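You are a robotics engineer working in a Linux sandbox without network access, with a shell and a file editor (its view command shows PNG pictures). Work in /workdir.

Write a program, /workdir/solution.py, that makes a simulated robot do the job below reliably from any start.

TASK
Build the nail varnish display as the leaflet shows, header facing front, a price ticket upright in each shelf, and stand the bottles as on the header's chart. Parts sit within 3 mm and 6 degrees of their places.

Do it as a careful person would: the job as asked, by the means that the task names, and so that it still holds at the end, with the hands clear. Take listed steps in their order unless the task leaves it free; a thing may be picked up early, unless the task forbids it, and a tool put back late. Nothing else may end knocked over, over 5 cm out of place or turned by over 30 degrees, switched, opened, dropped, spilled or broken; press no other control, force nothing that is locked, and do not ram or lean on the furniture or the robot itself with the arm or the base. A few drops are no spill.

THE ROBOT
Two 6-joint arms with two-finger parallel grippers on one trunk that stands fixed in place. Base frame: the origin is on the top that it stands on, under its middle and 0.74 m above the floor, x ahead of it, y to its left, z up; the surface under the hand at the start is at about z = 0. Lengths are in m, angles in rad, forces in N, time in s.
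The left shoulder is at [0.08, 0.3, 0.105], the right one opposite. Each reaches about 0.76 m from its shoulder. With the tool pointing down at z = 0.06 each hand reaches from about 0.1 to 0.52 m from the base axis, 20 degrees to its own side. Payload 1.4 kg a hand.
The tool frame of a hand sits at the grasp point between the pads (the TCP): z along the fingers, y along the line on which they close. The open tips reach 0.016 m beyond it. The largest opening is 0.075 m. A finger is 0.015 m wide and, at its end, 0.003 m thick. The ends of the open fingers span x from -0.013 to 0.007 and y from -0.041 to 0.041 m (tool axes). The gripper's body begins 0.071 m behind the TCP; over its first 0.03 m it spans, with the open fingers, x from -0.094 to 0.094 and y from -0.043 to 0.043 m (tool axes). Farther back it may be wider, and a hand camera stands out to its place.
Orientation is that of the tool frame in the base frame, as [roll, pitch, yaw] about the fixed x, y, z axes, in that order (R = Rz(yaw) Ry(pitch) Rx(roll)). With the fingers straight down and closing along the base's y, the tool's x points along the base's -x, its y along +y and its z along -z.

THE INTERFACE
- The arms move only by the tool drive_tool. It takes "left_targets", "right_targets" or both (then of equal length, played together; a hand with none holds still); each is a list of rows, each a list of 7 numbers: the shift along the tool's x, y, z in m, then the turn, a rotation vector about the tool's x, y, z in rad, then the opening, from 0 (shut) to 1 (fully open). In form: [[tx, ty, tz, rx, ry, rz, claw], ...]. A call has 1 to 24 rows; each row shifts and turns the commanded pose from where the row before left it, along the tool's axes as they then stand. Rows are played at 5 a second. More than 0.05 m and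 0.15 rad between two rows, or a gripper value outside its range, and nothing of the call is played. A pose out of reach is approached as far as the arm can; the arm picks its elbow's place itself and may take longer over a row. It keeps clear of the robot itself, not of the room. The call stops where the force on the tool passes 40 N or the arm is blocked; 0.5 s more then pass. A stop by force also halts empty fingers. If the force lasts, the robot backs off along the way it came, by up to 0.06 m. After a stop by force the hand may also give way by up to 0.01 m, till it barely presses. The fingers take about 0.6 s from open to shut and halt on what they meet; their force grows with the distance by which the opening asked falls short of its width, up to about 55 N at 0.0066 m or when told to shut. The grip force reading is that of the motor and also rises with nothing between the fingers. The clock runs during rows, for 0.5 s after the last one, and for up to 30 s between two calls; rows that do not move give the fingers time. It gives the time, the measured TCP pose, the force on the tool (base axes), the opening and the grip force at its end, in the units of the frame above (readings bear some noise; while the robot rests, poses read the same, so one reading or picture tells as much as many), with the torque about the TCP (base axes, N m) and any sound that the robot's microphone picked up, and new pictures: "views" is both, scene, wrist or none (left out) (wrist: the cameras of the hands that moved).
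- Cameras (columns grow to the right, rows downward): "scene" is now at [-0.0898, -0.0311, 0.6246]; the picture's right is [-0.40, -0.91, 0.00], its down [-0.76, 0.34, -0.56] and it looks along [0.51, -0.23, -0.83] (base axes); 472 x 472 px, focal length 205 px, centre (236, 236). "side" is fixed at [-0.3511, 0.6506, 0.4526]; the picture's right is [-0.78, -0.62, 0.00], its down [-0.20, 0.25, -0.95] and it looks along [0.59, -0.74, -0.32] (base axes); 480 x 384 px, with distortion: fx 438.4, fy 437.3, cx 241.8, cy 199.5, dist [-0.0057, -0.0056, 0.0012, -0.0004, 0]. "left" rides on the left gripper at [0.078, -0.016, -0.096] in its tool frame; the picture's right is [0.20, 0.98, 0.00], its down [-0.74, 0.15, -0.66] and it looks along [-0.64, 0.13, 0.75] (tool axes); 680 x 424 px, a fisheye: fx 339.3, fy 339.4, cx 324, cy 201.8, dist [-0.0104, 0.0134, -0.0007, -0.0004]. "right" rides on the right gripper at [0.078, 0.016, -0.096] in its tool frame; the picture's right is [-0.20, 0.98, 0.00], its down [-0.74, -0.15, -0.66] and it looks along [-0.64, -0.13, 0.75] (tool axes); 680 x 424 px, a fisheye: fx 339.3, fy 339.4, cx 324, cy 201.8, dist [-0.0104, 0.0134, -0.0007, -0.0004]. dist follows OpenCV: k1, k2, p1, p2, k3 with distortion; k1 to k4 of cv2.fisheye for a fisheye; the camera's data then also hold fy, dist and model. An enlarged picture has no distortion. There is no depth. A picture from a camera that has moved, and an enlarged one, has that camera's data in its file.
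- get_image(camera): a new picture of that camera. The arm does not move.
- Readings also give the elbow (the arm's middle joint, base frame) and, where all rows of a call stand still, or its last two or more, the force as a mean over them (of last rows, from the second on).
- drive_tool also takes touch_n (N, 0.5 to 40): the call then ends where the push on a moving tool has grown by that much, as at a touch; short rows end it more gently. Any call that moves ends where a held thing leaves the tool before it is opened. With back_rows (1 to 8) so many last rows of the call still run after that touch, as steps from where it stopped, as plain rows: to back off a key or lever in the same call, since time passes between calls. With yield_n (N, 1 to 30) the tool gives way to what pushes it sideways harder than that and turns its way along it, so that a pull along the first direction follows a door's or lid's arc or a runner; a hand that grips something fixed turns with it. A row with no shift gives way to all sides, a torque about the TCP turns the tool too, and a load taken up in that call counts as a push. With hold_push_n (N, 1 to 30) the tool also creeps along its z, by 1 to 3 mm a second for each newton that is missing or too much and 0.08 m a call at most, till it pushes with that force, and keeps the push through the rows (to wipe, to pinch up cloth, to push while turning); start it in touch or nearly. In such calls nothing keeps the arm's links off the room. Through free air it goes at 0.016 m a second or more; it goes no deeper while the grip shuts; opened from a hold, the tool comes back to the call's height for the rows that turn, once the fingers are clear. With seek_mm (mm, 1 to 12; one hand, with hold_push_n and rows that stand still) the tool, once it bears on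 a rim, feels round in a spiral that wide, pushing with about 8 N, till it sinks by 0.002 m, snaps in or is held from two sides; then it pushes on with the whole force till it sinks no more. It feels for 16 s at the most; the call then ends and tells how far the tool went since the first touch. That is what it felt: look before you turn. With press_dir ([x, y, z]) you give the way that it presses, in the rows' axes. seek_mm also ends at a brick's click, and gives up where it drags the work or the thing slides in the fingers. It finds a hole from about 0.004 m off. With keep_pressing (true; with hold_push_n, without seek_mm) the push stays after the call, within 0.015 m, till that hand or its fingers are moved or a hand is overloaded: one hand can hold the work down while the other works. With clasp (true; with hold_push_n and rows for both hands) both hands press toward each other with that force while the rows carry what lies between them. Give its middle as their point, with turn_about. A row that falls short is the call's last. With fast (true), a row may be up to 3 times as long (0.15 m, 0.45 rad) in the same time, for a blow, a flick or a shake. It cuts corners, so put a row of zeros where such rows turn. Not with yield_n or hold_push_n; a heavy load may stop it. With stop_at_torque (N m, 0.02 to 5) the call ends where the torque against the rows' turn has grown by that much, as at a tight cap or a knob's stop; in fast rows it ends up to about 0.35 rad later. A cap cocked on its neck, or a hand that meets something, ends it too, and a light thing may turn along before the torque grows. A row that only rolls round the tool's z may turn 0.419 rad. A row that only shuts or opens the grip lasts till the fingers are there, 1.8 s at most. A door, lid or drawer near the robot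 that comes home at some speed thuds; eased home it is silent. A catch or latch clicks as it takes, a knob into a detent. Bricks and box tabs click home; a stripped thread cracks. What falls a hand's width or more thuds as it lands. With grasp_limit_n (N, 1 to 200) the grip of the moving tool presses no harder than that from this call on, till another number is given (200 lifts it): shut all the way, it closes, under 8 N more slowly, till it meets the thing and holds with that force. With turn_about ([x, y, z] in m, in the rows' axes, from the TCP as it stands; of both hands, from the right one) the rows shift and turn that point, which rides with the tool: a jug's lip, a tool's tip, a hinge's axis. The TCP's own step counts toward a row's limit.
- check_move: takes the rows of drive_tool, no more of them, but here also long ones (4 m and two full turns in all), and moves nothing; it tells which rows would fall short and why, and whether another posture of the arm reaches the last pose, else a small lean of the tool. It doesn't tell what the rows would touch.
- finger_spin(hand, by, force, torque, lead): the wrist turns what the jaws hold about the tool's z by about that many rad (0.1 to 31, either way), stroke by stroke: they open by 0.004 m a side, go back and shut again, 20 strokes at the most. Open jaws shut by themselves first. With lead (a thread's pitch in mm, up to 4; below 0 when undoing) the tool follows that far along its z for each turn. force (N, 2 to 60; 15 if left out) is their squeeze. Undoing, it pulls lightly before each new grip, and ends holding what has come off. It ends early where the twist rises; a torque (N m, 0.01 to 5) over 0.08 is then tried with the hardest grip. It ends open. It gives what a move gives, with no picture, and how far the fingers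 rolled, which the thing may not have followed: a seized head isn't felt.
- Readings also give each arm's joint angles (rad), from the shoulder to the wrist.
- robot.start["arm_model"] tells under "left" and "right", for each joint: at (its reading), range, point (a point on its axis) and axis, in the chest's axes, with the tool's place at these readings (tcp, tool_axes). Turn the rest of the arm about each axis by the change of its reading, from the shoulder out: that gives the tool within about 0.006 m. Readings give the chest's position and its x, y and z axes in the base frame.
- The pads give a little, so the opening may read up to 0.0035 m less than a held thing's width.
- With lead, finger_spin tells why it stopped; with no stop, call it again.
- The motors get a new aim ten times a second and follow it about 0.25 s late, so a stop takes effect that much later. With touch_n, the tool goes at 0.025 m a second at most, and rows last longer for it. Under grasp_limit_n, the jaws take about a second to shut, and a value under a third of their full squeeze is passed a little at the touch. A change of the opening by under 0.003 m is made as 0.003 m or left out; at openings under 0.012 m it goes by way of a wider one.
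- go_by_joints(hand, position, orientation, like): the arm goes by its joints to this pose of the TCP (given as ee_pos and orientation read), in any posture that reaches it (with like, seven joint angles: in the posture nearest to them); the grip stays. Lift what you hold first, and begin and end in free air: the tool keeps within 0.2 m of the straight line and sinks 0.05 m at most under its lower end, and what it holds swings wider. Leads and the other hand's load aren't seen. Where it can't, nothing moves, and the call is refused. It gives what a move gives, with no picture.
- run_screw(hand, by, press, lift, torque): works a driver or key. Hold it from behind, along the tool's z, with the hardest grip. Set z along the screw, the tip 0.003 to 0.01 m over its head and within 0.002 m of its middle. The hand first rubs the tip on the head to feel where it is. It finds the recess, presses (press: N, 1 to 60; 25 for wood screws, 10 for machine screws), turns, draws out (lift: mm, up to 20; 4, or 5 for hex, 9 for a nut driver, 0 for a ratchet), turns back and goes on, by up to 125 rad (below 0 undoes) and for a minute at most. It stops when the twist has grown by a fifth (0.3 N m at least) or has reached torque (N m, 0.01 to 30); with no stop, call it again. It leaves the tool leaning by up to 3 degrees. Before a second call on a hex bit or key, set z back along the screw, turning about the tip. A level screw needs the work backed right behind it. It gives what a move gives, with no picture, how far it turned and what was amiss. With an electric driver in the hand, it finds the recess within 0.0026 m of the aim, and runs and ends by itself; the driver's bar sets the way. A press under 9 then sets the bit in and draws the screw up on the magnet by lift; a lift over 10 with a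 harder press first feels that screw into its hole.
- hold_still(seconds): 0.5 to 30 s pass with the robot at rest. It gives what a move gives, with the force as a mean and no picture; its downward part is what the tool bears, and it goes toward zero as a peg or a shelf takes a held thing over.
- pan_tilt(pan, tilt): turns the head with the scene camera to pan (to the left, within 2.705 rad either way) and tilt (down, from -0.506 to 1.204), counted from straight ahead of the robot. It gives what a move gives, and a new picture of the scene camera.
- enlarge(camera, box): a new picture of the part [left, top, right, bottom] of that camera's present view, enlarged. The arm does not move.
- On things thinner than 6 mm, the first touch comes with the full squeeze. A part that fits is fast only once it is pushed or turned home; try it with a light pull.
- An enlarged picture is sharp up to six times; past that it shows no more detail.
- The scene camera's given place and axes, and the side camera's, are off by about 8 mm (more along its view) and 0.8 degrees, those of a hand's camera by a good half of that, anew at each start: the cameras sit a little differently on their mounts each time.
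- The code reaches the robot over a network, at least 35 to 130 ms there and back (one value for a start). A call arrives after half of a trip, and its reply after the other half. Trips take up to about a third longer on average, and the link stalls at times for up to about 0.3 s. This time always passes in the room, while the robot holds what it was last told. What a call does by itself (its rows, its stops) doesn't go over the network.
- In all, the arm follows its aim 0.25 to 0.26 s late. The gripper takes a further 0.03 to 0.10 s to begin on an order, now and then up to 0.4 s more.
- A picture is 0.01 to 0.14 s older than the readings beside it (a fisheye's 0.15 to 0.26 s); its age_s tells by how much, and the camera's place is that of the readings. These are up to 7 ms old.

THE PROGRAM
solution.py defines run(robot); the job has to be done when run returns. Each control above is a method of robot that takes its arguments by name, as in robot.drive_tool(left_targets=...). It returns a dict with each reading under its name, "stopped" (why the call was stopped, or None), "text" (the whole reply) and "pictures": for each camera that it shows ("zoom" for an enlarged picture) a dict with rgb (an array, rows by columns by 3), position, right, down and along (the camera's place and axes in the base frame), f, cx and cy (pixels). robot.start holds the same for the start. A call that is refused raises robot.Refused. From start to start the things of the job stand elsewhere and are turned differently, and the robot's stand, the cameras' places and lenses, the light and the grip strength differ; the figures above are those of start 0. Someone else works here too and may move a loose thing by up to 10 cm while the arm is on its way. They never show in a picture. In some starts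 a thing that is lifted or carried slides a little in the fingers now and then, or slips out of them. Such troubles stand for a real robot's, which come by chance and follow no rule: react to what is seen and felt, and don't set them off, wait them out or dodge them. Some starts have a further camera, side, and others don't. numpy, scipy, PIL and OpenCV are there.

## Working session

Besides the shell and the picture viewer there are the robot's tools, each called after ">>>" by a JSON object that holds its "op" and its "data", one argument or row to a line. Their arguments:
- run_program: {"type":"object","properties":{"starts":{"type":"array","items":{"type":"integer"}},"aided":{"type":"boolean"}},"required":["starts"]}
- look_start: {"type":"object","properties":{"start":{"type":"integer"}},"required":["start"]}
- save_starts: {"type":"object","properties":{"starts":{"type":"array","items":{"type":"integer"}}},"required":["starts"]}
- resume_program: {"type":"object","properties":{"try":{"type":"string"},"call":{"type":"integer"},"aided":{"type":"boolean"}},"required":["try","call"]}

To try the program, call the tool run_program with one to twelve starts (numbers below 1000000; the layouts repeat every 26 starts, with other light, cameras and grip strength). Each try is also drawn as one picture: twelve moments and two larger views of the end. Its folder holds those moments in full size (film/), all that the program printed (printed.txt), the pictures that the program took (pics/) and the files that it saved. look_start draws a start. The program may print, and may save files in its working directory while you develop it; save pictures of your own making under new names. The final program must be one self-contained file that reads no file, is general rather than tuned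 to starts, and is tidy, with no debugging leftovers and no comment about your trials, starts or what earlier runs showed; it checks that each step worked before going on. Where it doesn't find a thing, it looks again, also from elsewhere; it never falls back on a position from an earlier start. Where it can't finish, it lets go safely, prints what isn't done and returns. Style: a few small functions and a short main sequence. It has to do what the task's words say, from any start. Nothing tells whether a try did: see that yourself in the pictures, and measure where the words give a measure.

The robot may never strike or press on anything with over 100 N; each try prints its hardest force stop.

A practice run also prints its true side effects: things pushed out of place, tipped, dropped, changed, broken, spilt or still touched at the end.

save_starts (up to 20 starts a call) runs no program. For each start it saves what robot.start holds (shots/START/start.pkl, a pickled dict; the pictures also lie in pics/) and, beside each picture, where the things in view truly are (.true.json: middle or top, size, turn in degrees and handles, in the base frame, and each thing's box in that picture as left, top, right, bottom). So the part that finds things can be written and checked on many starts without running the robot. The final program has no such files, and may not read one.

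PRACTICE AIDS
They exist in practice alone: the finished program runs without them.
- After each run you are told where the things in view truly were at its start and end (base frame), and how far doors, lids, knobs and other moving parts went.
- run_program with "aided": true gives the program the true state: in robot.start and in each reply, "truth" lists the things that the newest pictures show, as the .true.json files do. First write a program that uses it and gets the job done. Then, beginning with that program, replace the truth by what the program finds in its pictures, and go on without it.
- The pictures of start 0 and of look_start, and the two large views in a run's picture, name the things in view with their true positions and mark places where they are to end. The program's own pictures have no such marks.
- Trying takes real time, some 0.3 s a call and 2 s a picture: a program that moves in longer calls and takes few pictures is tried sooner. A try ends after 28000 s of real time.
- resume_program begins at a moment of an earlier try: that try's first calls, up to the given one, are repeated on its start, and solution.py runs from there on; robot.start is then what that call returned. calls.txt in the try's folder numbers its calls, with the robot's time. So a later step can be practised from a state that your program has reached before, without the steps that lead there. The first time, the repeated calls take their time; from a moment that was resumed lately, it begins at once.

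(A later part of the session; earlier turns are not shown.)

```bash
cd /workdir && cat src/5_world.py
```

```text
# ---------------------------------------------------------------- what the robot knows

TABLE = (0, .75, -.95, .65)  # the stretch of x and y that is surveyed
ROBOT_FOOT = boxes_of([(0, 60, -430, 430, 0, 30), (0, 100, 175, 425, 0, 5), (0, 100, -425, -175, 0, 5)])
GOOD_FIT, LOST_FIT = .45, .3
BASE_SPREAD = spread((4, 4, 3), (.3, .3, .5))  # how far from its place the scene camera may see the base


class Thing:
    """A part, with the holder that it came in and, once it is built in, the number of its seat."""

    def __init__(self, kind, pose, eye):
        self.kind, self.pose, self.seat, self.colours, self.weights = kind, pose, None, [], []
        self.racked, self.surveyed, self.first_seen_from, self.vagueness = True, None, eye, np.inf
        self.sure, self.inspections = False, 0

    @property
    def boxes(self):
        return placed(SHAPES[self.kind].boxes, self.pose)

    @property
    def holder(self):
        return placed(SHAPES[self.kind].holder, self.levelled) if self.racked else NO_BOXES

    @property
    def levelled(self):
        return frame([*self.pose[:2, 3], rest_height(self.kind)], Z * yaw_of(self.pose))

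    def sighted(self, view, pose):
        """Takes a pose that is news, or seen from nearer and steeper. A find is sure once it is seen from a second side."""
        sight = view.eye - pose[:3, 3]
        self.sure |= unit(sight) @ unit(self.first_seen_from - pose[:3, 3]) < np.cos(15 * DEG)
        vagueness = max(.3, sight @ sight / max(sight[2], MM))
        news = distance(pose, self.pose) > 16 * MM * vagueness or pose[:3, 0] @ self.pose[:3, 0] < 0
        if vagueness < 1.2 * self.vagueness or news or self.seat is not None:
            self.pose, self.vagueness = pose, vagueness

    def note_colours(self, view, pose, boxes):
        """Notes the colour on a bottle's cap, or those of the header's chart, apart from brightness and glare."""
        if self.kind in SWATCHES:
            points = apply(pose, SWATCHES[self.kind])
            slant = unit(np.cross(points[6] - points[0], points[2] - points[0])) @ unit(view.eye - points[4])
            if slant > .3 and view.sees(points, boxes).all():
                rgb = view.colours(view.pixels(points))
                rgb = rgb[[rgb.min(1).argmin()]] if self.kind == 'bottle' else rgb  # the rest of the cap is white
                chroma = rgb - rgb.mean(1)[:, None]
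                self.colours.append(chroma / np.hypot(np.linalg.norm(chroma, axis=1), rgb.max(1) / 3 + 10)[:, None])
                self.weights.append((slant ** 2 * view.focal / distance(pose, view.pose)) ** 2)


def boxes_of_all(things):
    return np.vstack([NO_BOXES] + [thing.boxes for thing in things])


def camera_pose(picture):
    axes = np.c_[picture['right'], picture['down'], picture['along']]
    return frame(picture['position'], Rotation.from_matrix(axes).as_rotvec())


def lens_matrix(picture):
    return np.array([[picture['f'], 0, picture['cx'] - .5], [0, picture['f'], picture['cy'] - .5], [0, 0, 1]])


def table_mosaic(robot, balls):
    """Enlarged pieces of the scene camera's picture, joined into a view straight down with 1 mm to a pixel."""
    whole = robot.get_image(camera='scene')['pictures']['scene']
    eye, side = np.array(whole['position']), whole['rgb'].shape[1] // 4
    pose, lens = frame(eye, np.pi * unit(X - Y)), dict(f=eye[2] / MM, cx=(TABLE[3] - eye[1]) / MM, cy=800 - eye[0] / MM)
    wide = View(whole['rgb'], camera_pose(whole), lens_matrix(whole), balls)
    table = grid(np.arange(.05, TABLE[1], .02), np.arange(*TABLE[2:], .02), [0])
    corners = np.unique(wide.pixels(table[wide.shows(table)]) // side, axis=0).astype(int) * side
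    pieces = [robot.enlarge(camera='scene', box=[x, y, x + side, y + side])['pictures']['zoom'] for x, y in corners.tolist()]
    mosaic = None
    for piece in [whole] + pieces:
        warp = lens_matrix(piece) @ camera_pose(piece)[:3, :3].T @ pose[:3, :3] @ inv(lens_matrix(lens))
        image = np.dstack([piece['rgb'], np.ones(piece['rgb'].shape[:2])]).astype(np.float32)
        image = cv2.warpPerspective(image, warp, (1600, 900), flags=cv2.INTER_LINEAR | cv2.WARP_INVERSE_MAP)
        image, covered = image[..., :3], image[..., 3] > .999
        if mosaic is None:
            mosaic = image
        elif covered.any():
            mosaic[covered] = image[covered] * mosaic[covered].mean() / image[covered].mean()
    return View(mosaic, pose, lens_matrix(lens), balls)


class Room:
    """Everything that is no part of the job, as tall as it could be from how it covers the bare table in the mosaic."""
    CELL, CORNER = 10 * MM, np.array([-.3, TABLE[2], 0])
    CELLS = CORNER + CELL * grid(range(115), range(160), range(60)).reshape(115, 160, 60, 3)

    def __init__(self, view):
        self.view, self.fields = view, {}
        self.floor = grid(np.arange(*TABLE[:2], 5 * MM), np.arange(*TABLE[2:], 5 * MM), [0]).reshape(150, -1, 3)
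        hue, saturation, value = cv2.split(cv2.cvtColor(view.colours(view.pixels(self.floor)), cv2.COLOR_RGB2HSV))
        tints = np.dstack([np.cos(hue * DEG), np.sin(hue * DEG)]) * saturation[..., None]
        middle = (self.floor[..., 0] < .5) & (abs(self.floor[..., 1]) < .4)
        usual = np.median(tints[middle], 0)
        unlike = np.linalg.norm(tints - usual, axis=-1) / np.linalg.norm(usual) + (value < .35 * np.median(value[middle]))
        self.armed = behind_balls(view.eye, self.floor, view.balls, 25 * MM)
        self.on_table = np.maximum.accumulate(((unlike < .18) & ~self.armed).sum(0) > 6)  # a wall stands at its right end
        self.bare = ndimage.median_filter(unlike < .35, 3) & self.on_table

    def places(self, reach, boxes):
        """Points of the table, 3 mm apart, that are within reach of where it is bare or hidden by the boxes."""
        near = ndimage.distance_transform_edt(~self.free_floor(boxes)) * 5 * MM <= reach
        points = grid(np.arange(.02, TABLE[1], 3 * MM), np.arange(*TABLE[2:], 3 * MM), [0])
        return points[self.on_floor(near, points)]

    def hiding_places(self, boxes):
        """Points of the table where the mosaic shows something else, and where nothing known stands."""
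        points = self.places(.03, boxes)[::23]
        return points[~self.on_floor(self.bare, points) & (box_distance(points, boxes) > 15 * MM)]

    def free_floor(self, boxes):
        hidden = self.armed | behind_boxes(self.view.eye, self.floor, boxes, 14 * MM)
        nearest = ndimage.distance_transform_edt(hidden, (5, 1), return_distances=False, return_indices=True)
        return self.bare[tuple(nearest)] & self.on_table

    def on_floor(self, mask, points):
        cells = np.round((points[..., :2] - self.floor[0, 0, :2]) / (5 * MM)).astype(int) + 1
        return np.pad(mask, 1)[np.clip(cells[..., 0], 1, len(mask) + 1), np.clip(cells[..., 1], 0, mask.shape[1] + 1)]

    def rebuild(self, boxes, arms):
        """For each arm, a field of distances to the room, the mast and the other arm where that is parked."""
        cells, eye, ahead = self.CELLS, self.view.eye, np.clip(self.CELLS, [.04, -1, 0], [1, 1, .5])
        covered = ~self.on_floor(self.free_floor(boxes), eye + (ahead - eye) * eye[2] / (eye[2] - ahead[..., 2:]))
        filled = np.logical_and.accumulate(covered, 2)
        filled[..., 15:] = ndimage.grey_opening(filled[..., 15:], (4, 4, 1))  # what is thin is not taken to be tall
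        for level in range(60):  # the leaflets at the back lean away
            filled[80:, :, level] &= np.roll(filled[..., level], round(level * np.tan(20 * DEG)), 0)[80:]
        filled |= box_distance(cells, MAST) == 0
        for arm, other in (arms, arms[::-1]):
            taken = filled.copy()
            for centre, radius in zip(*other.balls(PARKED, WIDEST)):
                i, j, k = (slice(max(0, n - 6), n + 7) for n in np.round((centre - self.CORNER) / self.CELL).astype(int))
                taken[i, j, k] |= np.linalg.norm(cells[i, j, k] - centre, axis=-1) < radius + self.CELL
            self.fields[arm.name] = (ndimage.distance_transform_edt(~taken) - .5).astype(np.float32) * self.CELL

    def block(self, boxes):
        for field in self.fields.values():
            field[..., :20] = np.minimum(field[..., :20], box_distance(self.CELLS[:, :, :20], boxes))

    def clearance(self, arm, points):
        cells = np.moveaxis((points - self.CORNER) / self.CELL, -1, 0)
        return ndimage.map_coordinates(self.fields[arm.name], cells, order=1, mode='nearest')


class World:
    """The things, the room and the arms, with a Kalman filter over the arms' errors and the place of the display's base."""

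    def __init__(self, robot):
        self.robot, self.things, self.holders, self.room, self.site = robot, [], ROBOT_FOOT[1:], None, None
        self.errors, self.covariance, self.scene_error, self.setbacks = np.zeros(54), np.zeros((54, 54)), np.eye(4), 0
        self.arms = [Arm(robot, name, self.errors[24 * k:24 * k + 24]) for k, name in enumerate(('left', 'right'))]
        own = block_diag(spread((7,) * 3, (.5,) * 3), spread((4,) * 3, (1,) * 3), np.eye(6) * (2.2 * DEG) ** 2)
        self.covariance[:42, :42] = block_diag(own, np.zeros((6, 6)), own)
        stands = np.r_[0:6, 24:30]
        shared = np.vstack([np.block([[np.eye(3), -np.cross(arm.shoulder[:3, 3], np.eye(3)).T], [np.zeros((3, 3)), np.eye(3)]])
                            for arm in self.arms])
        self.covariance[np.ix_(stands, stands)] += shared @ spread((10, 10, 3), (1.4, 1.4, 1)) @ shared.T

    def of(self, kind):
        return [thing for thing in self.things if thing.kind == kind]

    def loose(self, kind):
        return [thing for thing in self.of(kind) if thing.seat is None]

    def seated(self, kind, number):
        return next((thing for thing in self.of(kind) if thing.seat == number), None)

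    def seat(self, kind, number):
        return self.base.pose @ SEATS[kind][number]

    def empty_seats(self):
        return [step for step in STEPS if not self.seated(*step)]

    def holding(self, thing):
        return any(arm.load is thing for arm in self.arms)

    def movable(self, *without):
        """The things that can be put aside."""
        return [thing for thing in self.loose('bottle') + self.loose('shelf') if thing not in without]

    def missing(self):
        return [kind for kind, count in COUNTS.items() if len(self.of(kind)) < count]

    def doubtful(self):
        """The things that need another look: unconfirmed finds, and those whose colours are wanted."""
        coloured = self.loose('bottle') + [header for header in self.of('header') if header.seat is not None]
        return [thing for thing in self.things if not thing.sure or thing in coloured and not thing.colours]

    @property
    def ready_arms(self):
        return [arm for arm in self.arms if arm.calibrated]

    @property
    def base(self):
        return self.of('base')[0]

    def boxes(self, *without):
        return np.vstack([self.holders, *(thing.holder for thing in self.things),
                          boxes_of_all(thing for thing in self.things if thing not in without)])

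    def robot_balls(self):
        return np.vstack([np.column_stack(arm.balls(arm.joints, arm.gap)) for arm in self.arms])

    def survey(self):
        """Finds the things and the room with the scene camera, while the arms are parked."""
        view = table_mosaic(self.robot, self.robot_balls())
        view.pose = self.scene_error @ view.pose
        self.room = Room(view)
        if self.of('base'):
            self.find_display(view)
        self.observe(view, [thing for thing in self.things if thing.kind != 'base' and not self.holding(thing)])
        self.discover(view)
        self.note_places()
        self.map_room()

    def note_places(self):
        """Notes where the mosaic shows each thing, if it does."""
        for thing in self.things:
            fit = track(self.room.view, thing.kind, thing.pose, 2 * resting_spread(thing.kind), self.boxes(thing))
            thing.surveyed = fit.pose if fit.quality > GOOD_FIT else None

    def find_display(self, view):
        """Follows the base, with all that is built on it, if it has been shifted."""
        boxes = self.boxes(self.base, *(thing for thing in self.things if thing.seat is not None))
        near, *far = (track(view, 'base', self.base.pose, spread((size, size, 2), (.3, .3, size / 3)), boxes) for size in (4, 20, 50, 50))
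        far = max(far, key=lambda fit: fit.quality)
        if far.quality > max(near.quality + .1, LOST_FIT):
            self.shift_display(far.pose)

    def shift_display(self, pose):
        self.move_base(frame([*pose[:2, 3], 0], Z * yaw_of(pose)))
        self.forget(48, spread((8, 8, 0), (0, 0, 3)))

    def align_scene(self):
        """Corrects the scene camera's pose so that it agrees with the hands' cameras on where the things are."""
        def misses(error):
            view.pose = given @ twist(error)
            return np.r_[(view.pixels(ends[:, 0]) - pixels).ravel() / 2, error / np.repeat([15 * MM, DEG], 3)]

        view = self.room.view
        for _ in range(3):
            ends = np.reshape([apply(np.array([thing.pose, thing.surveyed]), SHAPES[thing.kind].balls[[0, -1], :3])
                               for thing in self.things if thing.surveyed is not None], (-1, 2, 2, 3))
            given, pixels = view.pose, view.pixels(ends[:, 1])
            view.pose = given @ twist(least_squares(misses, np.zeros(6), loss='soft_l1').x)
            self.scene_error = view.pose @ inv(given) @ self.scene_error
            self.note_places()
        self.room = Room(view)

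    def map_room(self):
        self.room.rebuild(np.vstack([self.boxes(), ROBOT_FOOT[:1]]), self.arms)

    def look(self, arm, things=None):
        """Takes a picture with a hand's camera and learns from it, of these things or of all; gives the view and the fits."""
        picture = self.robot.enlarge(camera=arm.name, box=[112, 0, 536, 424])['pictures']['zoom']
        given = camera_pose(picture)
        self.forget(24 * self.arms.index(arm) + 18, np.eye(6) * (.12 * DEG) ** 2)
        view = View(picture['rgb'], arm.true_camera(given), lens_matrix(picture), self.robot_balls())
        fits = {}
        if self.of('base'):
            fits[self.base] = self.calibrate(arm, given, view)
            view.pose, view.balls = arm.true_camera(given), self.robot_balls()
        if arm.load:
            fits[arm.load] = self.follow_load(arm, view)
        if arm.calibrated:
            fits.update(self.observe(view, [thing for thing in (self.things if things is None else things) if thing not in fits]))
            if things is None:
                self.discover(view)
        return view, fits

    def scene_view(self, picture):
        return View(picture['rgb'], self.scene_error @ camera_pose(picture), lens_matrix(picture), self.robot_balls())

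    def enlarged(self, things):
        """An enlarged view of these things from the scene camera."""
        view = self.scene_view(self.robot.get_image(camera='scene')['pictures']['scene'])
        pixels = view.pixels(np.vstack([apply(thing.pose, SHAPES[thing.kind].balls[:, :3]) for thing in things]))
        half = min(np.ptp(pixels, axis=0).max() / 2 + 8, 100)
        middle = np.clip((pixels.max(0) + pixels.min(0)) / 2, half, view.size - half)
        box = np.r_[middle - half, middle + half].astype(int).tolist()
        return self.scene_view(self.robot.enlarge(camera='scene', box=box)['pictures']['zoom'])

    def base_has_gone(self):
        """Whether the scene camera misses the base where it found it."""
        place = self.base.pose if self.base.surveyed is None else self.base.surveyed
        fit = track(self.enlarged([self.base]), 'base', place, BASE_SPREAD, self.boxes(self.base))
        return fit.quality < LOST_FIT and fit.seen > .3

    def close_up(self, things):
        """An enlarged view that is set right by the display's base, if that shows, and the base's fit."""
        view = self.enlarged(things)
        fit = track(view, 'base', self.base.pose, BASE_SPREAD, self.boxes(self.base))
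        if fit.quality > GOOD_FIT and fit.seen > .15:
            view.pose = self.base.pose @ inv(fit.pose) @ view.pose
        return view, {self.base: fit}

    def glance(self, arm, things):
        """Looks with the scene camera at the load and at these parts of the display; gives the view and the fits."""
        view, fits = self.close_up([arm.load] + [self.base] * int(distance(arm.load.pose, self.base.pose) < .2))
        if breadth(view.eye, arm.load.kind, arm.load.pose) > .3:
            fits.update(self.observe(view, things))
            anchored = any(fit.quality > GOOD_FIT and fit.seen > .15 for fit in fits.values())  # else only lengthwise shifts count
            fits[arm.load] = self.follow_load(arm, view, 1 if anchored else [1, 0, 0, 0, 1, 0])
        return view, fits

    def follow_load(self, arm, view, trusted=1):
        """Finds how the load lies in the fingers: it may have slid, or have been pushed along just before they shut."""
        kind, boxes, fit = arm.load.kind, self.boxes(arm.load), None
        edge_on = kind == 'header' and breadth(view.eye, kind, arm.load.pose) < .3  # its plain end does not tell how far off it is
        pads = frame(inv(arm.hold)[:3, 3]) if edge_on else inv(arm.hold)
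        searches = [(0, 3, 3, .75), (0, 6, 10, .75), (0, 5, 22, .52)] + [(aside, 7, 4, .65) for aside in (-20, 20, -40, 40, -60, 60)]
        for aside, shift, turn, enough in searches:
            guess = frame(unit(np.cross(arm.tool[:3, 1], Z)) * aside * MM) @ arm.tool @ arm.hold
            if not aside or box_distance(apply(inv(guess) @ arm.tool, [Z * 8 * MM]), SHAPES[kind].boxes)[0] < 5 * MM:
                wider = track(view, kind, guess, restated(spread((.3 if edge_on else shift, 1, shift), (1, turn, 1)), pads), boxes)
                fit = wider if not fit or wider.quality > fit.quality + (.2 if aside else .09) else fit
            if fit.quality > enough:
                break
        if fit.quality > GOOD_FIT:
            arm.hold = arm.hold @ twist(offset(arm.tool @ arm.hold, fit.pose) * trusted)
            arm.load.pose = arm.tool @ arm.hold
        return fit

    def forget(self, first, covariance):
        """Starts six of the filter's numbers afresh."""
        part = slice(first, first + 6)
        self.errors[part] = self.covariance[part] = self.covariance[:, part] = 0
        self.covariance[part, part] = covariance

    def calibrate(self, arm, given, view):
        """Corrects the arm's errors and the base's place from where the base appears in the view."""
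        def miss(errors):
            self.errors[:] = errors
            return offset(self.base.pose @ twist(errors[48:]), arm.true_camera(given) @ seen)

        seen, errors = inv(view.pose) @ self.base.pose, self.errors.copy()
        slopes = np.array([miss(errors + step) for step in 1e-5 * np.eye(len(errors))]).T / 1e-5
        self.errors[:] = errors
        self.covariance[48:, 48:] += spread((.2, .2, 0), (0, 0, .1))
        expected = slopes @ self.covariance @ slopes.T
        fit = track(view, 'base', self.base.pose, expected + spread((3, 3, 1), (.3, .3, 1)), self.boxes(self.base))
        if fit.quality < GOOD_FIT or fit.seen < .1:
            return fit
        seen, self.base.sure = inv(view.pose) @ fit.pose, True
        if miss(errors) @ np.linalg.solve(expected + fit.covariance, miss(errors)) > 30:
            self.covariance[48:, 48:] += spread((5, 5, 0), (0, 0, 2))
        gain = self.covariance @ slopes.T @ inv(slopes @ self.covariance @ slopes.T + fit.covariance)
        for _ in range(3):
            now = self.errors.copy()
            self.errors[:] = errors - gain @ (miss(now) - slopes @ (now - errors))
        self.covariance -= gain @ slopes @ self.covariance
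        self.covariance = (self.covariance + self.covariance.T) / 2
        self.move_base(self.base.pose @ twist(self.errors[48:]))
        self.errors[48:] = 0
        return fit

    def move_base(self, pose):
        change = pose @ inv(self.base.pose)
        for thing in self.things:
            if thing.kind == 'base' or thing.seat is not None:
                thing.pose = change @ thing.pose

    def locate(self, view, thing):
        """Fits a thing near where it should be; one that has not been handled yet may also stand the other way round."""
        boxes, covariance = self.boxes(thing), resting_spread(thing.kind) * (1 if thing.sure else 4)
        if thing.seat is not None:
            fit = track(view, thing.kind, self.seat(thing.kind, thing.seat), spread((2, 2, 2), (1.2, 1.2, 1)), boxes)
            doubtful = not thing.sure or fit.plain and fit.quality < .7
            wide = track(view, thing.kind, thing.pose, spread((4, 4, 7), (4, 7, 2)), boxes) if doubtful else fit
            return wide if wide.quality > fit.quality + .2 else fit
        guess = thing.pose if abs(thing.pose[2, 3] - rest_height(thing.kind)) > 12 * MM else thing.levelled
        leans = np.array([-8, 0, 8] if thing.kind == 'ticket' else [0]) * DEG  # a ticket stands loosely in its rack
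        fit = max((track(view, thing.kind, guess @ frame(turn=X * lean), covariance, boxes) for lean in leans), key=lambda fit: fit.quality)
        if thing.racked and fit.plain and thing.kind in ('side', 'shelf', 'header'):
            turned = track(view, thing.kind, guess @ frame(turn=Z * np.pi), 4 * resting_spread(thing.kind), boxes)
            return turned if turned.plain and turned.merit > 1.15 * fit.merit else fit
        return fit

    def observe(self, view, things):
        """Fits those of the things that should be in view; a loose one that is plainly not there is forgotten."""
        fits = {}
        for thing in things:
            fit = fits[thing] = self.locate(view, thing)
            if fit.quality > GOOD_FIT and (fit.seen > .15 if thing.sure or thing.seat is not None else fit.plain):
                thing.sighted(view, fit.pose)
                thing.note_colours(view, fit.pose, self.boxes(thing))
            elif fit.quality < LOST_FIT and fit.plain and thing.seat is None and not self.holding(thing):
                self.remove(thing)
        return fits

    def discover(self, view):
        """Searches the view for the things that are not yet known: in the seat that is due, and on the table."""
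        for kind, number in self.empty_seats()[:1] if self.site is not None else []:
            thing = Thing(kind, self.seat(kind, number), view.eye)
            thing.seat = number
            if kind in self.missing() and (fit := self.locate(view, thing)).quality > GOOD_FIT and fit.plain:
                self.things.append(thing)
        for kind in sorted(self.missing(), key=('base', 'header', 'side', 'ticket', 'bottle', 'shelf').index):
            reach = {'base': .1, 'side': .08, 'header': .06, 'bottle': .02}.get(kind, .04) * (1 + self.setbacks / 2)
            places = self.room.places(reach, self.boxes())
            for fit in detect(view, kind, self.boxes(), places[view.shows(places)]):
                thing, balls = Thing(kind, fit.pose, view.eye), SHAPES[kind].balls
                apart = box_distance(apply(fit.pose, balls[:, :3]) + Z * 4 * MM, boxes_of_all(self.things)) > np.minimum(balls[:, 3], 3 * MM)
                if fit.quality > GOOD_FIT and fit.plain and apart.all() and kind in self.missing():
                    self.things.append(thing)
                    thing.pose = self.locate(view, thing).pose
                    thing.sighted(view, thing.levelled)
                    thing.note_colours(view, fit.pose, self.boxes(thing))

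    def remove(self, thing):
        """Forgets a thing; the arms keep off its place until the room is mapped anew."""
        self.things = [other for other in self.things if other is not thing]
        self.room.block(np.vstack([thing.boxes, thing.holder]))

    def bottle_seats(self):
        """Matches the loose bottles' colours to the chart's dots for the seats that are still empty."""
        bottles, seats = self.loose('bottle'), [n for n in range(COUNTS['bottle']) if not self.seated('bottle', n)]
        chart, *colours = (np.average(thing.colours, 0, thing.weights) for thing in self.of('header') + bottles)
        rows, columns = linear_sum_assignment(((chart[seats, None] - np.vstack(colours)) ** 2).sum(-1))
        return {seats[row]: bottles[column] for row, column in zip(rows, columns)}
```

```bash
cd /workdir && cat src/6_planner.py
```

```text
# ---------------------------------------------------------------- paths

LEVERS = np.array([.4, .4, .3, .2, .15, .1])  # about how far each joint moves the hand, in m per rad


def clearance(world, arm, joints, gap, boxes, laden=False):
    """The least free space round the arm for each set of joints."""
    centres, radii = arm.balls(joints, gap, laden)
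    inner, outer = centres[..., :INNER_BALLS - 5, :], centres[..., INNER_BALLS:, :]
    apart = (outer ** 2).sum(-1)[..., None] + (inner ** 2).sum(-1)[..., None, :] - 2 * outer @ np.swapaxes(inner, -1, -2)
    own = ((np.sqrt(np.maximum(apart, 0)) - radii[:INNER_BALLS - 5]).min(-1) - radii[INNER_BALLS:]).min(-1) - 5 * MM
    centres, radii = centres[..., STAND_BALLS:, :], radii[STAND_BALLS:]
    free = np.minimum(world.room.clearance(arm, centres), centres[..., 2])
    low = centres[..., 2] - radii < (boxes[:, 2] + (abs(boxes[:, 12:]) * boxes[:, 3:6]).sum(1)).max(initial=0) + 50 * MM
    free[low] = np.minimum(free[low], box_distance(centres[low], boxes))
    return np.minimum((free - radii).min(-1), 4 * np.minimum(2 * own, arm.guard_room(joints)))


def travel_length(a, b):
    return np.linalg.norm((b - a) * LEVERS, axis=-1)


def between(a, b, step):
    return np.linspace(a, b, int(travel_length(a, b) / step) + 2)


def step_out(arm, joints, aim, room):
    """Of some steps from these joints, one that gains free space and, after that, leads toward the aim."""
    tool, size = arm.tool_at(joints), RANDOM.uniform(.02, .12)
    steps = np.vstack([arm.solve(np.array([raised(tool, size), backed(tool, size)])),
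                       joints + size * unit(RANDOM.normal([0, -.5, 0, 0, 0, 0], 1, (14, 6))) / LEVERS])
    gains = np.minimum(room(steps), .06) - .15 * travel_length(steps, aim) - (arm.leeway(steps) < DEG)
    return steps[np.argmax(gains + RANDOM.normal(0, 4 * MM, len(steps)))]


def way_out(arm, joints, room):
    """Joints a little above or behind these, where a straight way leads to more free space."""
    tool, sizes = arm.tool_at(joints), np.linspace(0, .05, 6)[:, None]
    tools = np.concatenate([raised(tool, sizes), backed(tool, sizes)])
    ways = np.linspace(joints, np.vstack([joints, arm.solve_leaning(tools, tools[:, :3, 3], 12 * DEG)]), 9)
    rooms = room(ways)
    passable = (rooms.min(0) > min(rooms[0, 0] - 2 * MM, 10 * MM)) & (arm.leeway(ways).min(0) >= min(DEG, arm.leeway(joints)) - 1e-6)
    return ways[-1, np.argmax(np.minimum(rooms[-1], 30 * MM) - travel_length(joints, ways[-1]) / 10 + passable)]


def route(world, arm, goal):
    """Corners of a way through joint space that keeps its distance from everything, as far as its ends allow."""
    def room(joints):
        return clearance(world, arm, joints, max(arm.gap, arm.opening), boxes, True)

    def joined(a, b):
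        path = between(a, b, .5 * margin)
        needed = np.minimum(margin, (spare + travel_length(path[:, None], ends) * margin / .12).min(1))
        return ((arm.leeway(path) > min(0, arm.leeway(ends).min() - DEG)).all()
                and all((room(path[k::4]) > needed[k::4]).all() for k in (1, 3, 0, 2) if k < len(path)))

    def shortened(chain):
        cut = next(k for k in range(len(chain) - 1, 0, -1) if k == 1 or joined(chain[0], chain[k]))
        return chain[:1] + (shortened(chain[cut:]) if cut < len(chain) - 1 else chain[-1:])

    boxes = world.boxes(arm.load)
    ends = np.array([way_out(arm, end, room) for end in (arm.aimed, goal)])
    spare = room(ends) - 2 * MM
    for margin in np.array([25, 18, 12, 8, 5]) * MM * (1 if arm.calibrated else 2.5):
        trees = [[[end]] for end in ends]  # chains of corners, grown from both ends
        for turn in range(100):
            own, other = trees[turn % 2], trees[1 - turn % 2]
            chain = own[int(len(own) * np.sqrt(RANDOM.random()))]
            if turn:
                chain = chain + [step_out(arm, chain[-1], other[-1][-1], room)]
                if not joined(*chain[-2:]):
                    continue
                own.append(chain)
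            for link in sorted(other, key=lambda link: travel_length(link[-1], chain[-1]))[:2] + other[-1:]:
                if joined(chain[-1], link[-1]):
                    return [arm.aimed, *shortened((chain + link[::-1])[::-1 if turn % 2 else 1]), goal]
    raise Trouble(f'no free way for the {arm.name} arm')


def travel(world, arm, goal):
    """Takes the arm to these joints: briskly in the open, slowly and without friction where it is tight."""
    for other in world.arms:
        if other is not arm and goal is not PARKED and abs(other.aimed - PARKED).max() > 12 * DEG:
            travel(world, other, PARKED)
    corners = route(world, arm, goal)
    path = np.vstack([between(a, b, 4 * MM)[:-1] for a, b in zip(corners, corners[1:])] + [goal])
    room = clearance(world, arm, path, max(arm.gap, arm.opening), world.boxes(arm.load), True)
    room = ndimage.minimum_filter1d(room, 9)
    tools = arm.tool_at(path)
    steps = abs(np.array([offset(a, b) for a, b in zip(tools, tools[1:])]))
    pace = np.clip(room[1:] / (50 * MM), .12, 1)
    rows = np.maximum(np.linalg.norm(steps[:, :3], axis=1) / .04, np.linalg.norm(steps[:, 3:], axis=1) / .125) / pace
    rows = np.r_[0, np.cumsum(np.maximum(rows, abs(np.diff(path, axis=0)).max(1) / .15))]
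    picks = np.interp(np.linspace(0, rows[-1], int(rows[-1]) + 2)[1:], rows, np.arange(len(path)))
    arm.glide(np.array([np.interp(picks, np.arange(len(path)), joint) for joint in path.T]).T,
              1. * (room[picks.astype(int)] < 18 * MM))


def viewpoints(world, arm, points, reach, subject=None):
    """Joints from which the hand's camera looks at the points from about that far, and how good each view is."""
    count, boxes = 4000, world.boxes(arm.load)
    tools = pointing(np.zeros(3), *(RANDOM.uniform(*limits, count) * DEG for limits in ((-180, 180), (-20, 70), (-45, 45))))
    sight = RANDOM.normal([-.42, 0, .9], [.06, .12, 0], (count, 3)) * reach * RANDOM.uniform(.85, 1.25, (count, 1))
    tools[:, :3, 3] = points.mean(0) - (tools[:, :3, :3] @ (LENS + sight)[..., None])[..., 0]
    joints, eyes = arm.solve(tools), (tools @ np.r_[LENS, 1])[:, :3]
    steep = unit(eyes - points.mean(0))[:, 2]
    chosen = np.flatnonzero((arm.leeway(joints) > 8 * DEG) & (steep > .42) & (tools[:, 2, 3] > .1))[:400]
    chosen = chosen[clearance(world, arm, joints[chosen], arm.gap, boxes, True) > (30 if arm.calibrated else 65) * MM][:80]
    boxes, (centres, radii), scores = world.boxes(arm.load, subject), arm.balls(joints[chosen], arm.gap), .3 * steep[chosen]
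    for k, eye in enumerate(eyes[chosen]):
        scores[k] -= (behind_boxes(eye, points, boxes, 0) | behind_balls(eye, points, np.c_[centres[k], radii], 5 * MM)).mean()
        scores[k] += min(.5, breadth(eye, subject.kind, subject.pose)) if subject else 0
    return joints[chosen], scores - .3 * abs(travel_length(joints[chosen], arm.joints) - .15)


# ---------------------------------------------------------------- grasps

CLEARING = 10  # the cost of putting a thing aside; a comfortable move costs about 1
EASY_SITE = 22
SWEEP = 22 * MM  # the room that the base needs beside its way
HARDEST_STEPS = [('header', 0), ('ticket', 0), ('side', 0), ('side', 1), ('bottle', 0), ('bottle', 2), ('ticket', 2), ('shelf', 2),
                 ('shelf', 0), ('bottle', 6), ('bottle', 8)]


def pinches(pads, headings, tilts, width, slack, cost=0):
    """Rows of pad point, heading, tilt, the part's width there, the fingers' opening and a cost."""
    return [(*np.multiply(pad, MM), heading * DEG, tilt * DEG, width * MM, (width + 2 * slack) * MM, cost)
            for pad in pads for heading in headings for tilt in tilts]


class Grasps:
    """The ways to hold a kind of part, and the turns that it may take at either end of a move.

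    The part meets its seat's rim at the height rim and is clear of it at hover; it comes down from shy in front of it.
    The hand comes and goes over the length back.
    """

    def __init__(self, kind, rows, rim, hover, back, shy=0, leans=(0,), play=0, yaws=(0,)):
        rows, shape = np.array(rows), SHAPES[kind]
        tools = backed(pointing(rows[:, :3], rows[:, 3], rows[:, 4]), 8 * MM)
        hand = np.vstack([hand_balls(1), hand_balls(-1)])
        fits = ((box_distance(apply(tools, hand[:, :3]), shape.boxes) > hand[:, 3] + 2 * MM).all(1)
                & (box_distance(apply(backed(tools, back * MM), FINGER_BALLS[:, :3]), shape.boxes) > FINGER_BALLS[:, 3] + 4 * MM).all(1))
        middle = np.average(shape.boxes[:, :2], 0, shape.boxes[:, 3:6].prod(1))
        costs = rows[:, 7] + np.linalg.norm(rows[:, :2] - middle, axis=1) / .08 + .3 * rows[:, 4] ** 2
        self.tools, self.widths, self.openings, self.costs = tools[fits], rows[fits, 5], rows[fits, 6], costs[fits]
        self.leans, self.yaws = grid(leans, yaws).T[..., None] * DEG
        self.play = play * DEG
        self.rim, self.hover, self.back, self.shy = np.array([rim, hover, back, shy]) * MM

    def turns(self, placing):
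        """The part's turns for each grasp. It leans about its foot where it is placed, and about the pads where it is taken."""
        pivots = Z * (self.tools @ [0, 0, 8 * MM, 1])[:, 2:3] * (not placing)
        return frame(turn=Z * self.yaws[:, None]) @ frame(pivots, X * self.leans[:, None]) @ frame(-pivots)

    def open_to(self, arm):
        """For an arm with a load, only the grasp that it has."""
        grasps = copy.copy(self)
        if arm.load:
            grasps.tools, grasps.widths, grasps.openings, grasps.costs = (np.array([value]) for value in (inv(arm.hold), *arm.pinch, 0))
        return grasps


GRASPS = {
    'base': Grasps('base', pinches(grid((-70, 70), (-25, 0, 25), [17]), (90, -90), (0, 15, 30), 14.4, 10), 0, 12, 35),
    'side': Grasps('side', pinches([(0, -5, 36), (0, 22, 56), (0, 45, 64)], (90, -90), range(-20, 70, 10), 5, 10), 18, 30, 45),
    'shelf': Grasps('shelf', pinches(grid((-40, -20, 0, 20, 40), [0], [12]), (0, 180), (-10, 0, 10), 43, 7)
                    + pinches(grid((-60, -40, -20, 0, 20, 40, 60), [0], [15]), (0, 180), (-25, 20, 30, 40), 43, 7, .1)
                    + pinches([(0, 6, 19)], (90, -90), (15, 25, 35, 42), 58, 7, 2), 11, 23, 28, 8, (-12, -6, 0, 6, 12)),
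    'header': Grasps('header', pinches(grid((-68, -45, -22, 0, 22, 45, 68), [0], (45, 70, 95, 115)), (0, 180),
                                       range(-30, 110, 10), 3, 10), 20, 38, 56, 0, (-6, -3, 0, 3, 6), 3),
    'ticket': Grasps('ticket', pinches(grid((-10, 0, 10), [0], [26]), (0, 180), range(-30, 60, 15), 2, 8.5)
                     + pinches([(0, 0, 26)], (90, -90), (0, 15, 30, 42), 50, 6, 3), 10, 22, 28, 0,
                     (-9, -4, 0, 4, 9), 9, (0, 180)),
    'bottle': Grasps('bottle', pinches([(0, 0, 52)], [0], (-15, 0, 15, 25, 35, 42, 48), 14.4, 8)
                     + pinches([(0, 0, 58)], [0], (-43, -36, -28, 55, 62), 14.4, 8, 1)
                     + pinches([(1, 0, 53)], [0], (-54, -50, -45), 14.4, 8, 2)
                     + pinches([(0, 0, 26)], [0], (-39, -32), 24, 6, 8), 10, 22, 32, 0,
                     (-15, 0, 15), 0, range(0, 360, 15))}


def approach(arm, kind, tools):
    """Joints before a grasp."""
    tools = backed(tools, GRASPS[kind].back)
    return arm.solve_leaning(tools, (tools @ [0, 0, 16 * MM, 1])[..., :3], 16 * DEG)


def lifted(arm, kind, poses, tools):
    """Joints with the part just picked up. It may lean as it rises, and it draws back from the arm's stand."""
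    out = (poses - arm.stand)[..., :3, 3] * [1, 1, 0]
    shift = unit(out) * np.clip(.115 - np.linalg.norm(out, axis=-1, keepdims=True), 0, 14 * MM)
    shift += Z * (GRASPS[kind].hover if len(SHAPES[kind].holder) else 12 * MM)
    return arm.solve_leaning(frame(shift) @ tools, poses[..., :3, 3] + shift, 10 * DEG)


def stations(arm, kind, poses, tools, placing):
    """Joints at a grasp, before it, and with the part above its place."""
    above = arm.solve(raised(tools, GRASPS[kind].hover)) if placing else lifted(arm, kind, poses, tools)
    return np.stack([arm.solve(tools), approach(arm, kind, tools), above])


def options(world, arm, kind, pose, placing, fixed, movable=NO_BOXES, wanted=True):
    """For each grasp of a part at this pose, its lowest cost and the turn of the part for that."""
    grasps, caution = GRASPS[kind].open_to(arm), 1 / (1 + world.setbacks)
    turns = grasps.turns(placing)
    tools = pose @ turns @ grasps.tools
    able = (arm.leeway(arm.solve(tools)) > 2 * DEG * caution) & wanted & ~(placing & (abs(grasps.leans) > grasps.play))
    costs = np.full(able.shape, np.inf)
    if able.any():
        joints, gaps = stations(arm, kind, pose, tools[able], placing), np.broadcast_to(grasps.openings, able.shape)[able]
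        leeway, room = arm.leeway(joints).min(0), clearance(world, arm, joints, gaps, fixed).min(0)
        spare = clearance(world, arm, joints, gaps, movable).min(0) if len(movable) else room
        tight = np.where(spare > np.minimum(room, 3 * MM) - 1e-6, 3 * MM / np.maximum(np.minimum(room, spare), MM), CLEARING)
        costs[able] = np.where((room > 1.5 * MM * caution) & (leeway > 2 * DEG * caution), tight + 3 * DEG / leeway, np.inf)
    costs += (grasps.leans / (6 * DEG)) ** 2 + grasps.costs / 2
    return costs.min(0), turns[costs.argmin(0), np.arange(costs.shape[1])]


def covered(kind, poses, things, margin):
    """Those of the things that a part at these poses would come too close to."""
    balls = SHAPES[kind].balls
    return [thing for thing in things if (box_distance(apply(poses, balls[:, :3]), thing.boxes) < balls[:, 3] + margin).any()]


def slide(start, target):
    """Poses of the base as it is drawn over the table to the target, and turned toward the end of the way."""
    shares = np.linspace(0, 1, 13)[:, None]
    places = start[:3, 3] + np.minimum(1, 1.4 * shares) * (target - start)[:3, 3]
    return frame(places, Z * (yaw_of(start) + shares ** 1.6 * offset(start, target)[5]))


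class Move:
    """One arm's way to take a thing from a start to a target with one grasp; the cost is infinite where there is none."""

    def __init__(self, world, arm, thing, start, target):
        self.arm, self.thing, self.start, self.target, self.seat = arm, thing, start, target, None
        movable, grasps = world.movable(thing), GRASPS[thing.kind].open_to(arm)
        boxes = world.boxes(thing, *movable), boxes_of_all(movable)
        costs, ends = options(world, arm, thing.kind, target, True, *boxes)
        picking, starts = (0, ends) if arm.load else options(world, arm, thing.kind, start, False, *boxes, costs < np.inf)
        costs += picking + RANDOM.uniform(0, .4 * min(world.setbacks, 5), len(costs))
        for pose in slide(start, target)[2:-1:2] if thing is world.base else []:
            costs += options(world, arm, 'base', pose, True, boxes[0], NO_BOXES, costs < np.inf)[0] / 5
        best = costs.argmin()
        self.cost = costs[best] + .5 * (abs(arm.aimed - PARKED).max() < 12 * DEG)
        self.grasp, self.opening, self.width = grasps.tools[best], grasps.openings[best], grasps.widths[best]
        self.first_turn, self.last_turn = starts[best], ends[best]

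    def blockers(self, world):
        """The things to put aside first."""
        kind, movable = self.thing.kind, world.movable(self.thing)
        way = slide(self.start, self.target) if kind == 'base' else np.array([self.start @ self.first_turn, self.target @ self.last_turn])
        centres, radii = self.arm.balls(stations(self.arm, kind, way, way @ self.grasp, False), self.opening)
        return (covered(kind, way[1:], movable, (SWEEP if kind == 'base' else 10 * MM))
                + [thing for thing in movable if (box_distance(centres, thing.boxes) < radii + 1.5 * MM).any()])


def best_move(world, things, target, start=None):
    arms = [arm for arm in world.arms if arm.load] or world.ready_arms
    moves = [Move(world, arm, thing, thing.pose if start is None else start, target) for arm in arms for thing in things]
    return min(moves, key=lambda move: move.cost)


def floor_room(world, kind, poses, boxes):
    """How far a part at each of these poses is from the boxes and from the room."""
    balls = SHAPES[kind].balls[::len(SHAPES[kind].balls) // 100 + 1]
    centres = apply(poses, balls[:, :3])
    return (np.min([box_distance(centres, boxes)] + [world.room.clearance(arm, centres) for arm in world.arms], 0) - balls[:, 3]).min(1)


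def free_spots(world, kind, boxes, margin, count):
    """Random poses on the table that keep this far from the boxes and from the room."""
    poses = frame(RANDOM.uniform((.12, -.5, 0), (.5, .45, 0), (count, 3)), Z * RANDOM.uniform(-np.pi, np.pi, (count, 1)))
    return poses[floor_room(world, kind, poses, boxes) > margin]


def relay(world, thing, target=None):
    """The best move to a free spot of the table from which the thing can go on to the target, or to a seat."""
    plate, target = SHAPES['base'].boxes[:1], world.site @ SEATS[thing.kind][1] if target is None else target
    boxes, found = np.vstack([world.boxes(thing), *(placed(plate, pose) for pose in slide(world.base.pose, world.site))]), []
    for spot in np.vstack([free_spots(world, thing.kind, boxes, margin, 800)[:100] for margin in (40 * MM, SWEEP + 3 * MM)]):
        if distance(spot, thing.pose) > .06 or abs(offset(spot, thing.pose)[5]) > .5 and thing.kind != 'bottle':
            move = best_move(world, [thing], spot)
            if move.cost < np.inf:
                found.append((move.cost + min(best_move(world, [thing], target, spot).cost, 3 * CLEARING), move))
        if sum(cost < 1.5 * CLEARING for cost, _ in found) > 5:
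            break
    if not found:
        raise Trouble(f'no way to move the {thing.kind}')
    return min(found, key=lambda pair: pair[0])[1]


def unblocked(world, move):
    """This move, or one that takes something out of its way."""
    for _ in range(3):
        for blocker in move.blockers(world)[:1]:
            move = relay(world, blocker)
    return move


def next_move(world, things, target, seat=None):
    """The move of one of the things to the target, or else a move that prepares it."""
    move = best_move(world, things, target)
    move.seat = seat
    if move.cost == np.inf and things[0] not in world.movable():
        raise Trouble(f'the {things[0].kind} cannot be brought to its place')
    return unblocked(world, move if move.cost < np.inf else relay(world, things[RANDOM.integers(len(things))], target))


def obstacles(world, site, kind, number):
    """What cannot be put aside when this step is due, if the display is built at this site."""
    before = STEPS[:STEPS.index((kind, number))]
    gone = [thing for other in {'base', kind, *dict(before)} for thing in world.of(other)]
    built = [placed(SHAPES[other].boxes, site @ SEATS[other][n]) for other, n in before]
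    return np.vstack([world.boxes(*gone, *world.movable()), placed(SHAPES['base'].boxes, site), *built])


def pick_costs(world, thing, fixed, wanted=(True, True)):
    """The cost of taking a thing, for each arm and grasp."""
    return np.array([options(world, arm, thing.kind, thing.pose, False, fixed, NO_BOXES, some)[0]
                     for arm, some in zip(world.ready_arms, wanted)])


def hemmed_in(world):
    """The loose things that will be much harder to take once the display stands beside them."""
    now = world.boxes(*world.movable())
    return [thing for thing in world.movable() if pick_costs(world, thing, now).min() + 3
            < pick_costs(world, thing, obstacles(world, world.site, thing.kind, 2)).min()]


def site_cost(world, site, picking, limit):
    """How awkward the job would be with the base at this site; the counting ends at the limit."""
    total = 0
    for kind, number in HARDEST_STEPS:
        fixed = obstacles(world, site, kind, number)
        placing = np.array([options(world, arm, kind, site @ SEATS[kind][number], True, fixed)[0] for arm in world.ready_arms])
        if kind in ('shelf', 'bottle'):
            costs = [min((picking[thing] + placing).min(), min(picking[thing].min(), 2) + placing.min() + 2) for thing in world.loose(kind)]
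        else:
            costs = [(pick_costs(world, thing, fixed, picking[thing] + placing < np.inf) + placing).min() for thing in world.loose(kind)]
            costs += 2 * np.maximum(np.array(costs) - 2.5, 0)  # these parts cannot be put aside for a better grasp
        total += min(np.mean(costs), 5 * CLEARING)
        if total > limit:
            break
    return total


def choose_site(world):
    """Where to build: where the base stands, unless the arms can work much better where it can be drawn to."""
    base, movable = world.base, world.movable()
    picking = {thing: pick_costs(world, thing, world.boxes(thing, *movable)) for thing in world.things}
    best, lowest, fixed, efforts = base.pose, site_cost(world, base.pose, picking, np.inf), world.boxes(base, *movable), []
    for site in free_spots(world, 'base', fixed, SWEEP, 6000) if lowest > EASY_SITE else []:
        way = slide(base.pose, site)
        room = floor_room(world, 'base', way, fixed)
        if (room > np.minimum(SWEEP, room[0] + np.arange(-1, 12) * 2 * MM)).all():
            effort = 4 + 2 * len(covered('base', way, movable, SWEEP)) + 15 * distance(site, base.pose) + abs(offset(base.pose, site)[5])
            efforts.append((effort, site))
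    for effort, site in sorted(efforts, key=lambda pair: pair[0])[:500]:
        cost = effort + site_cost(world, site, picking, lowest - effort)
        if cost < lowest and best_move(world, [base], site).cost < np.inf:
            best, lowest = site, cost
    return best
```

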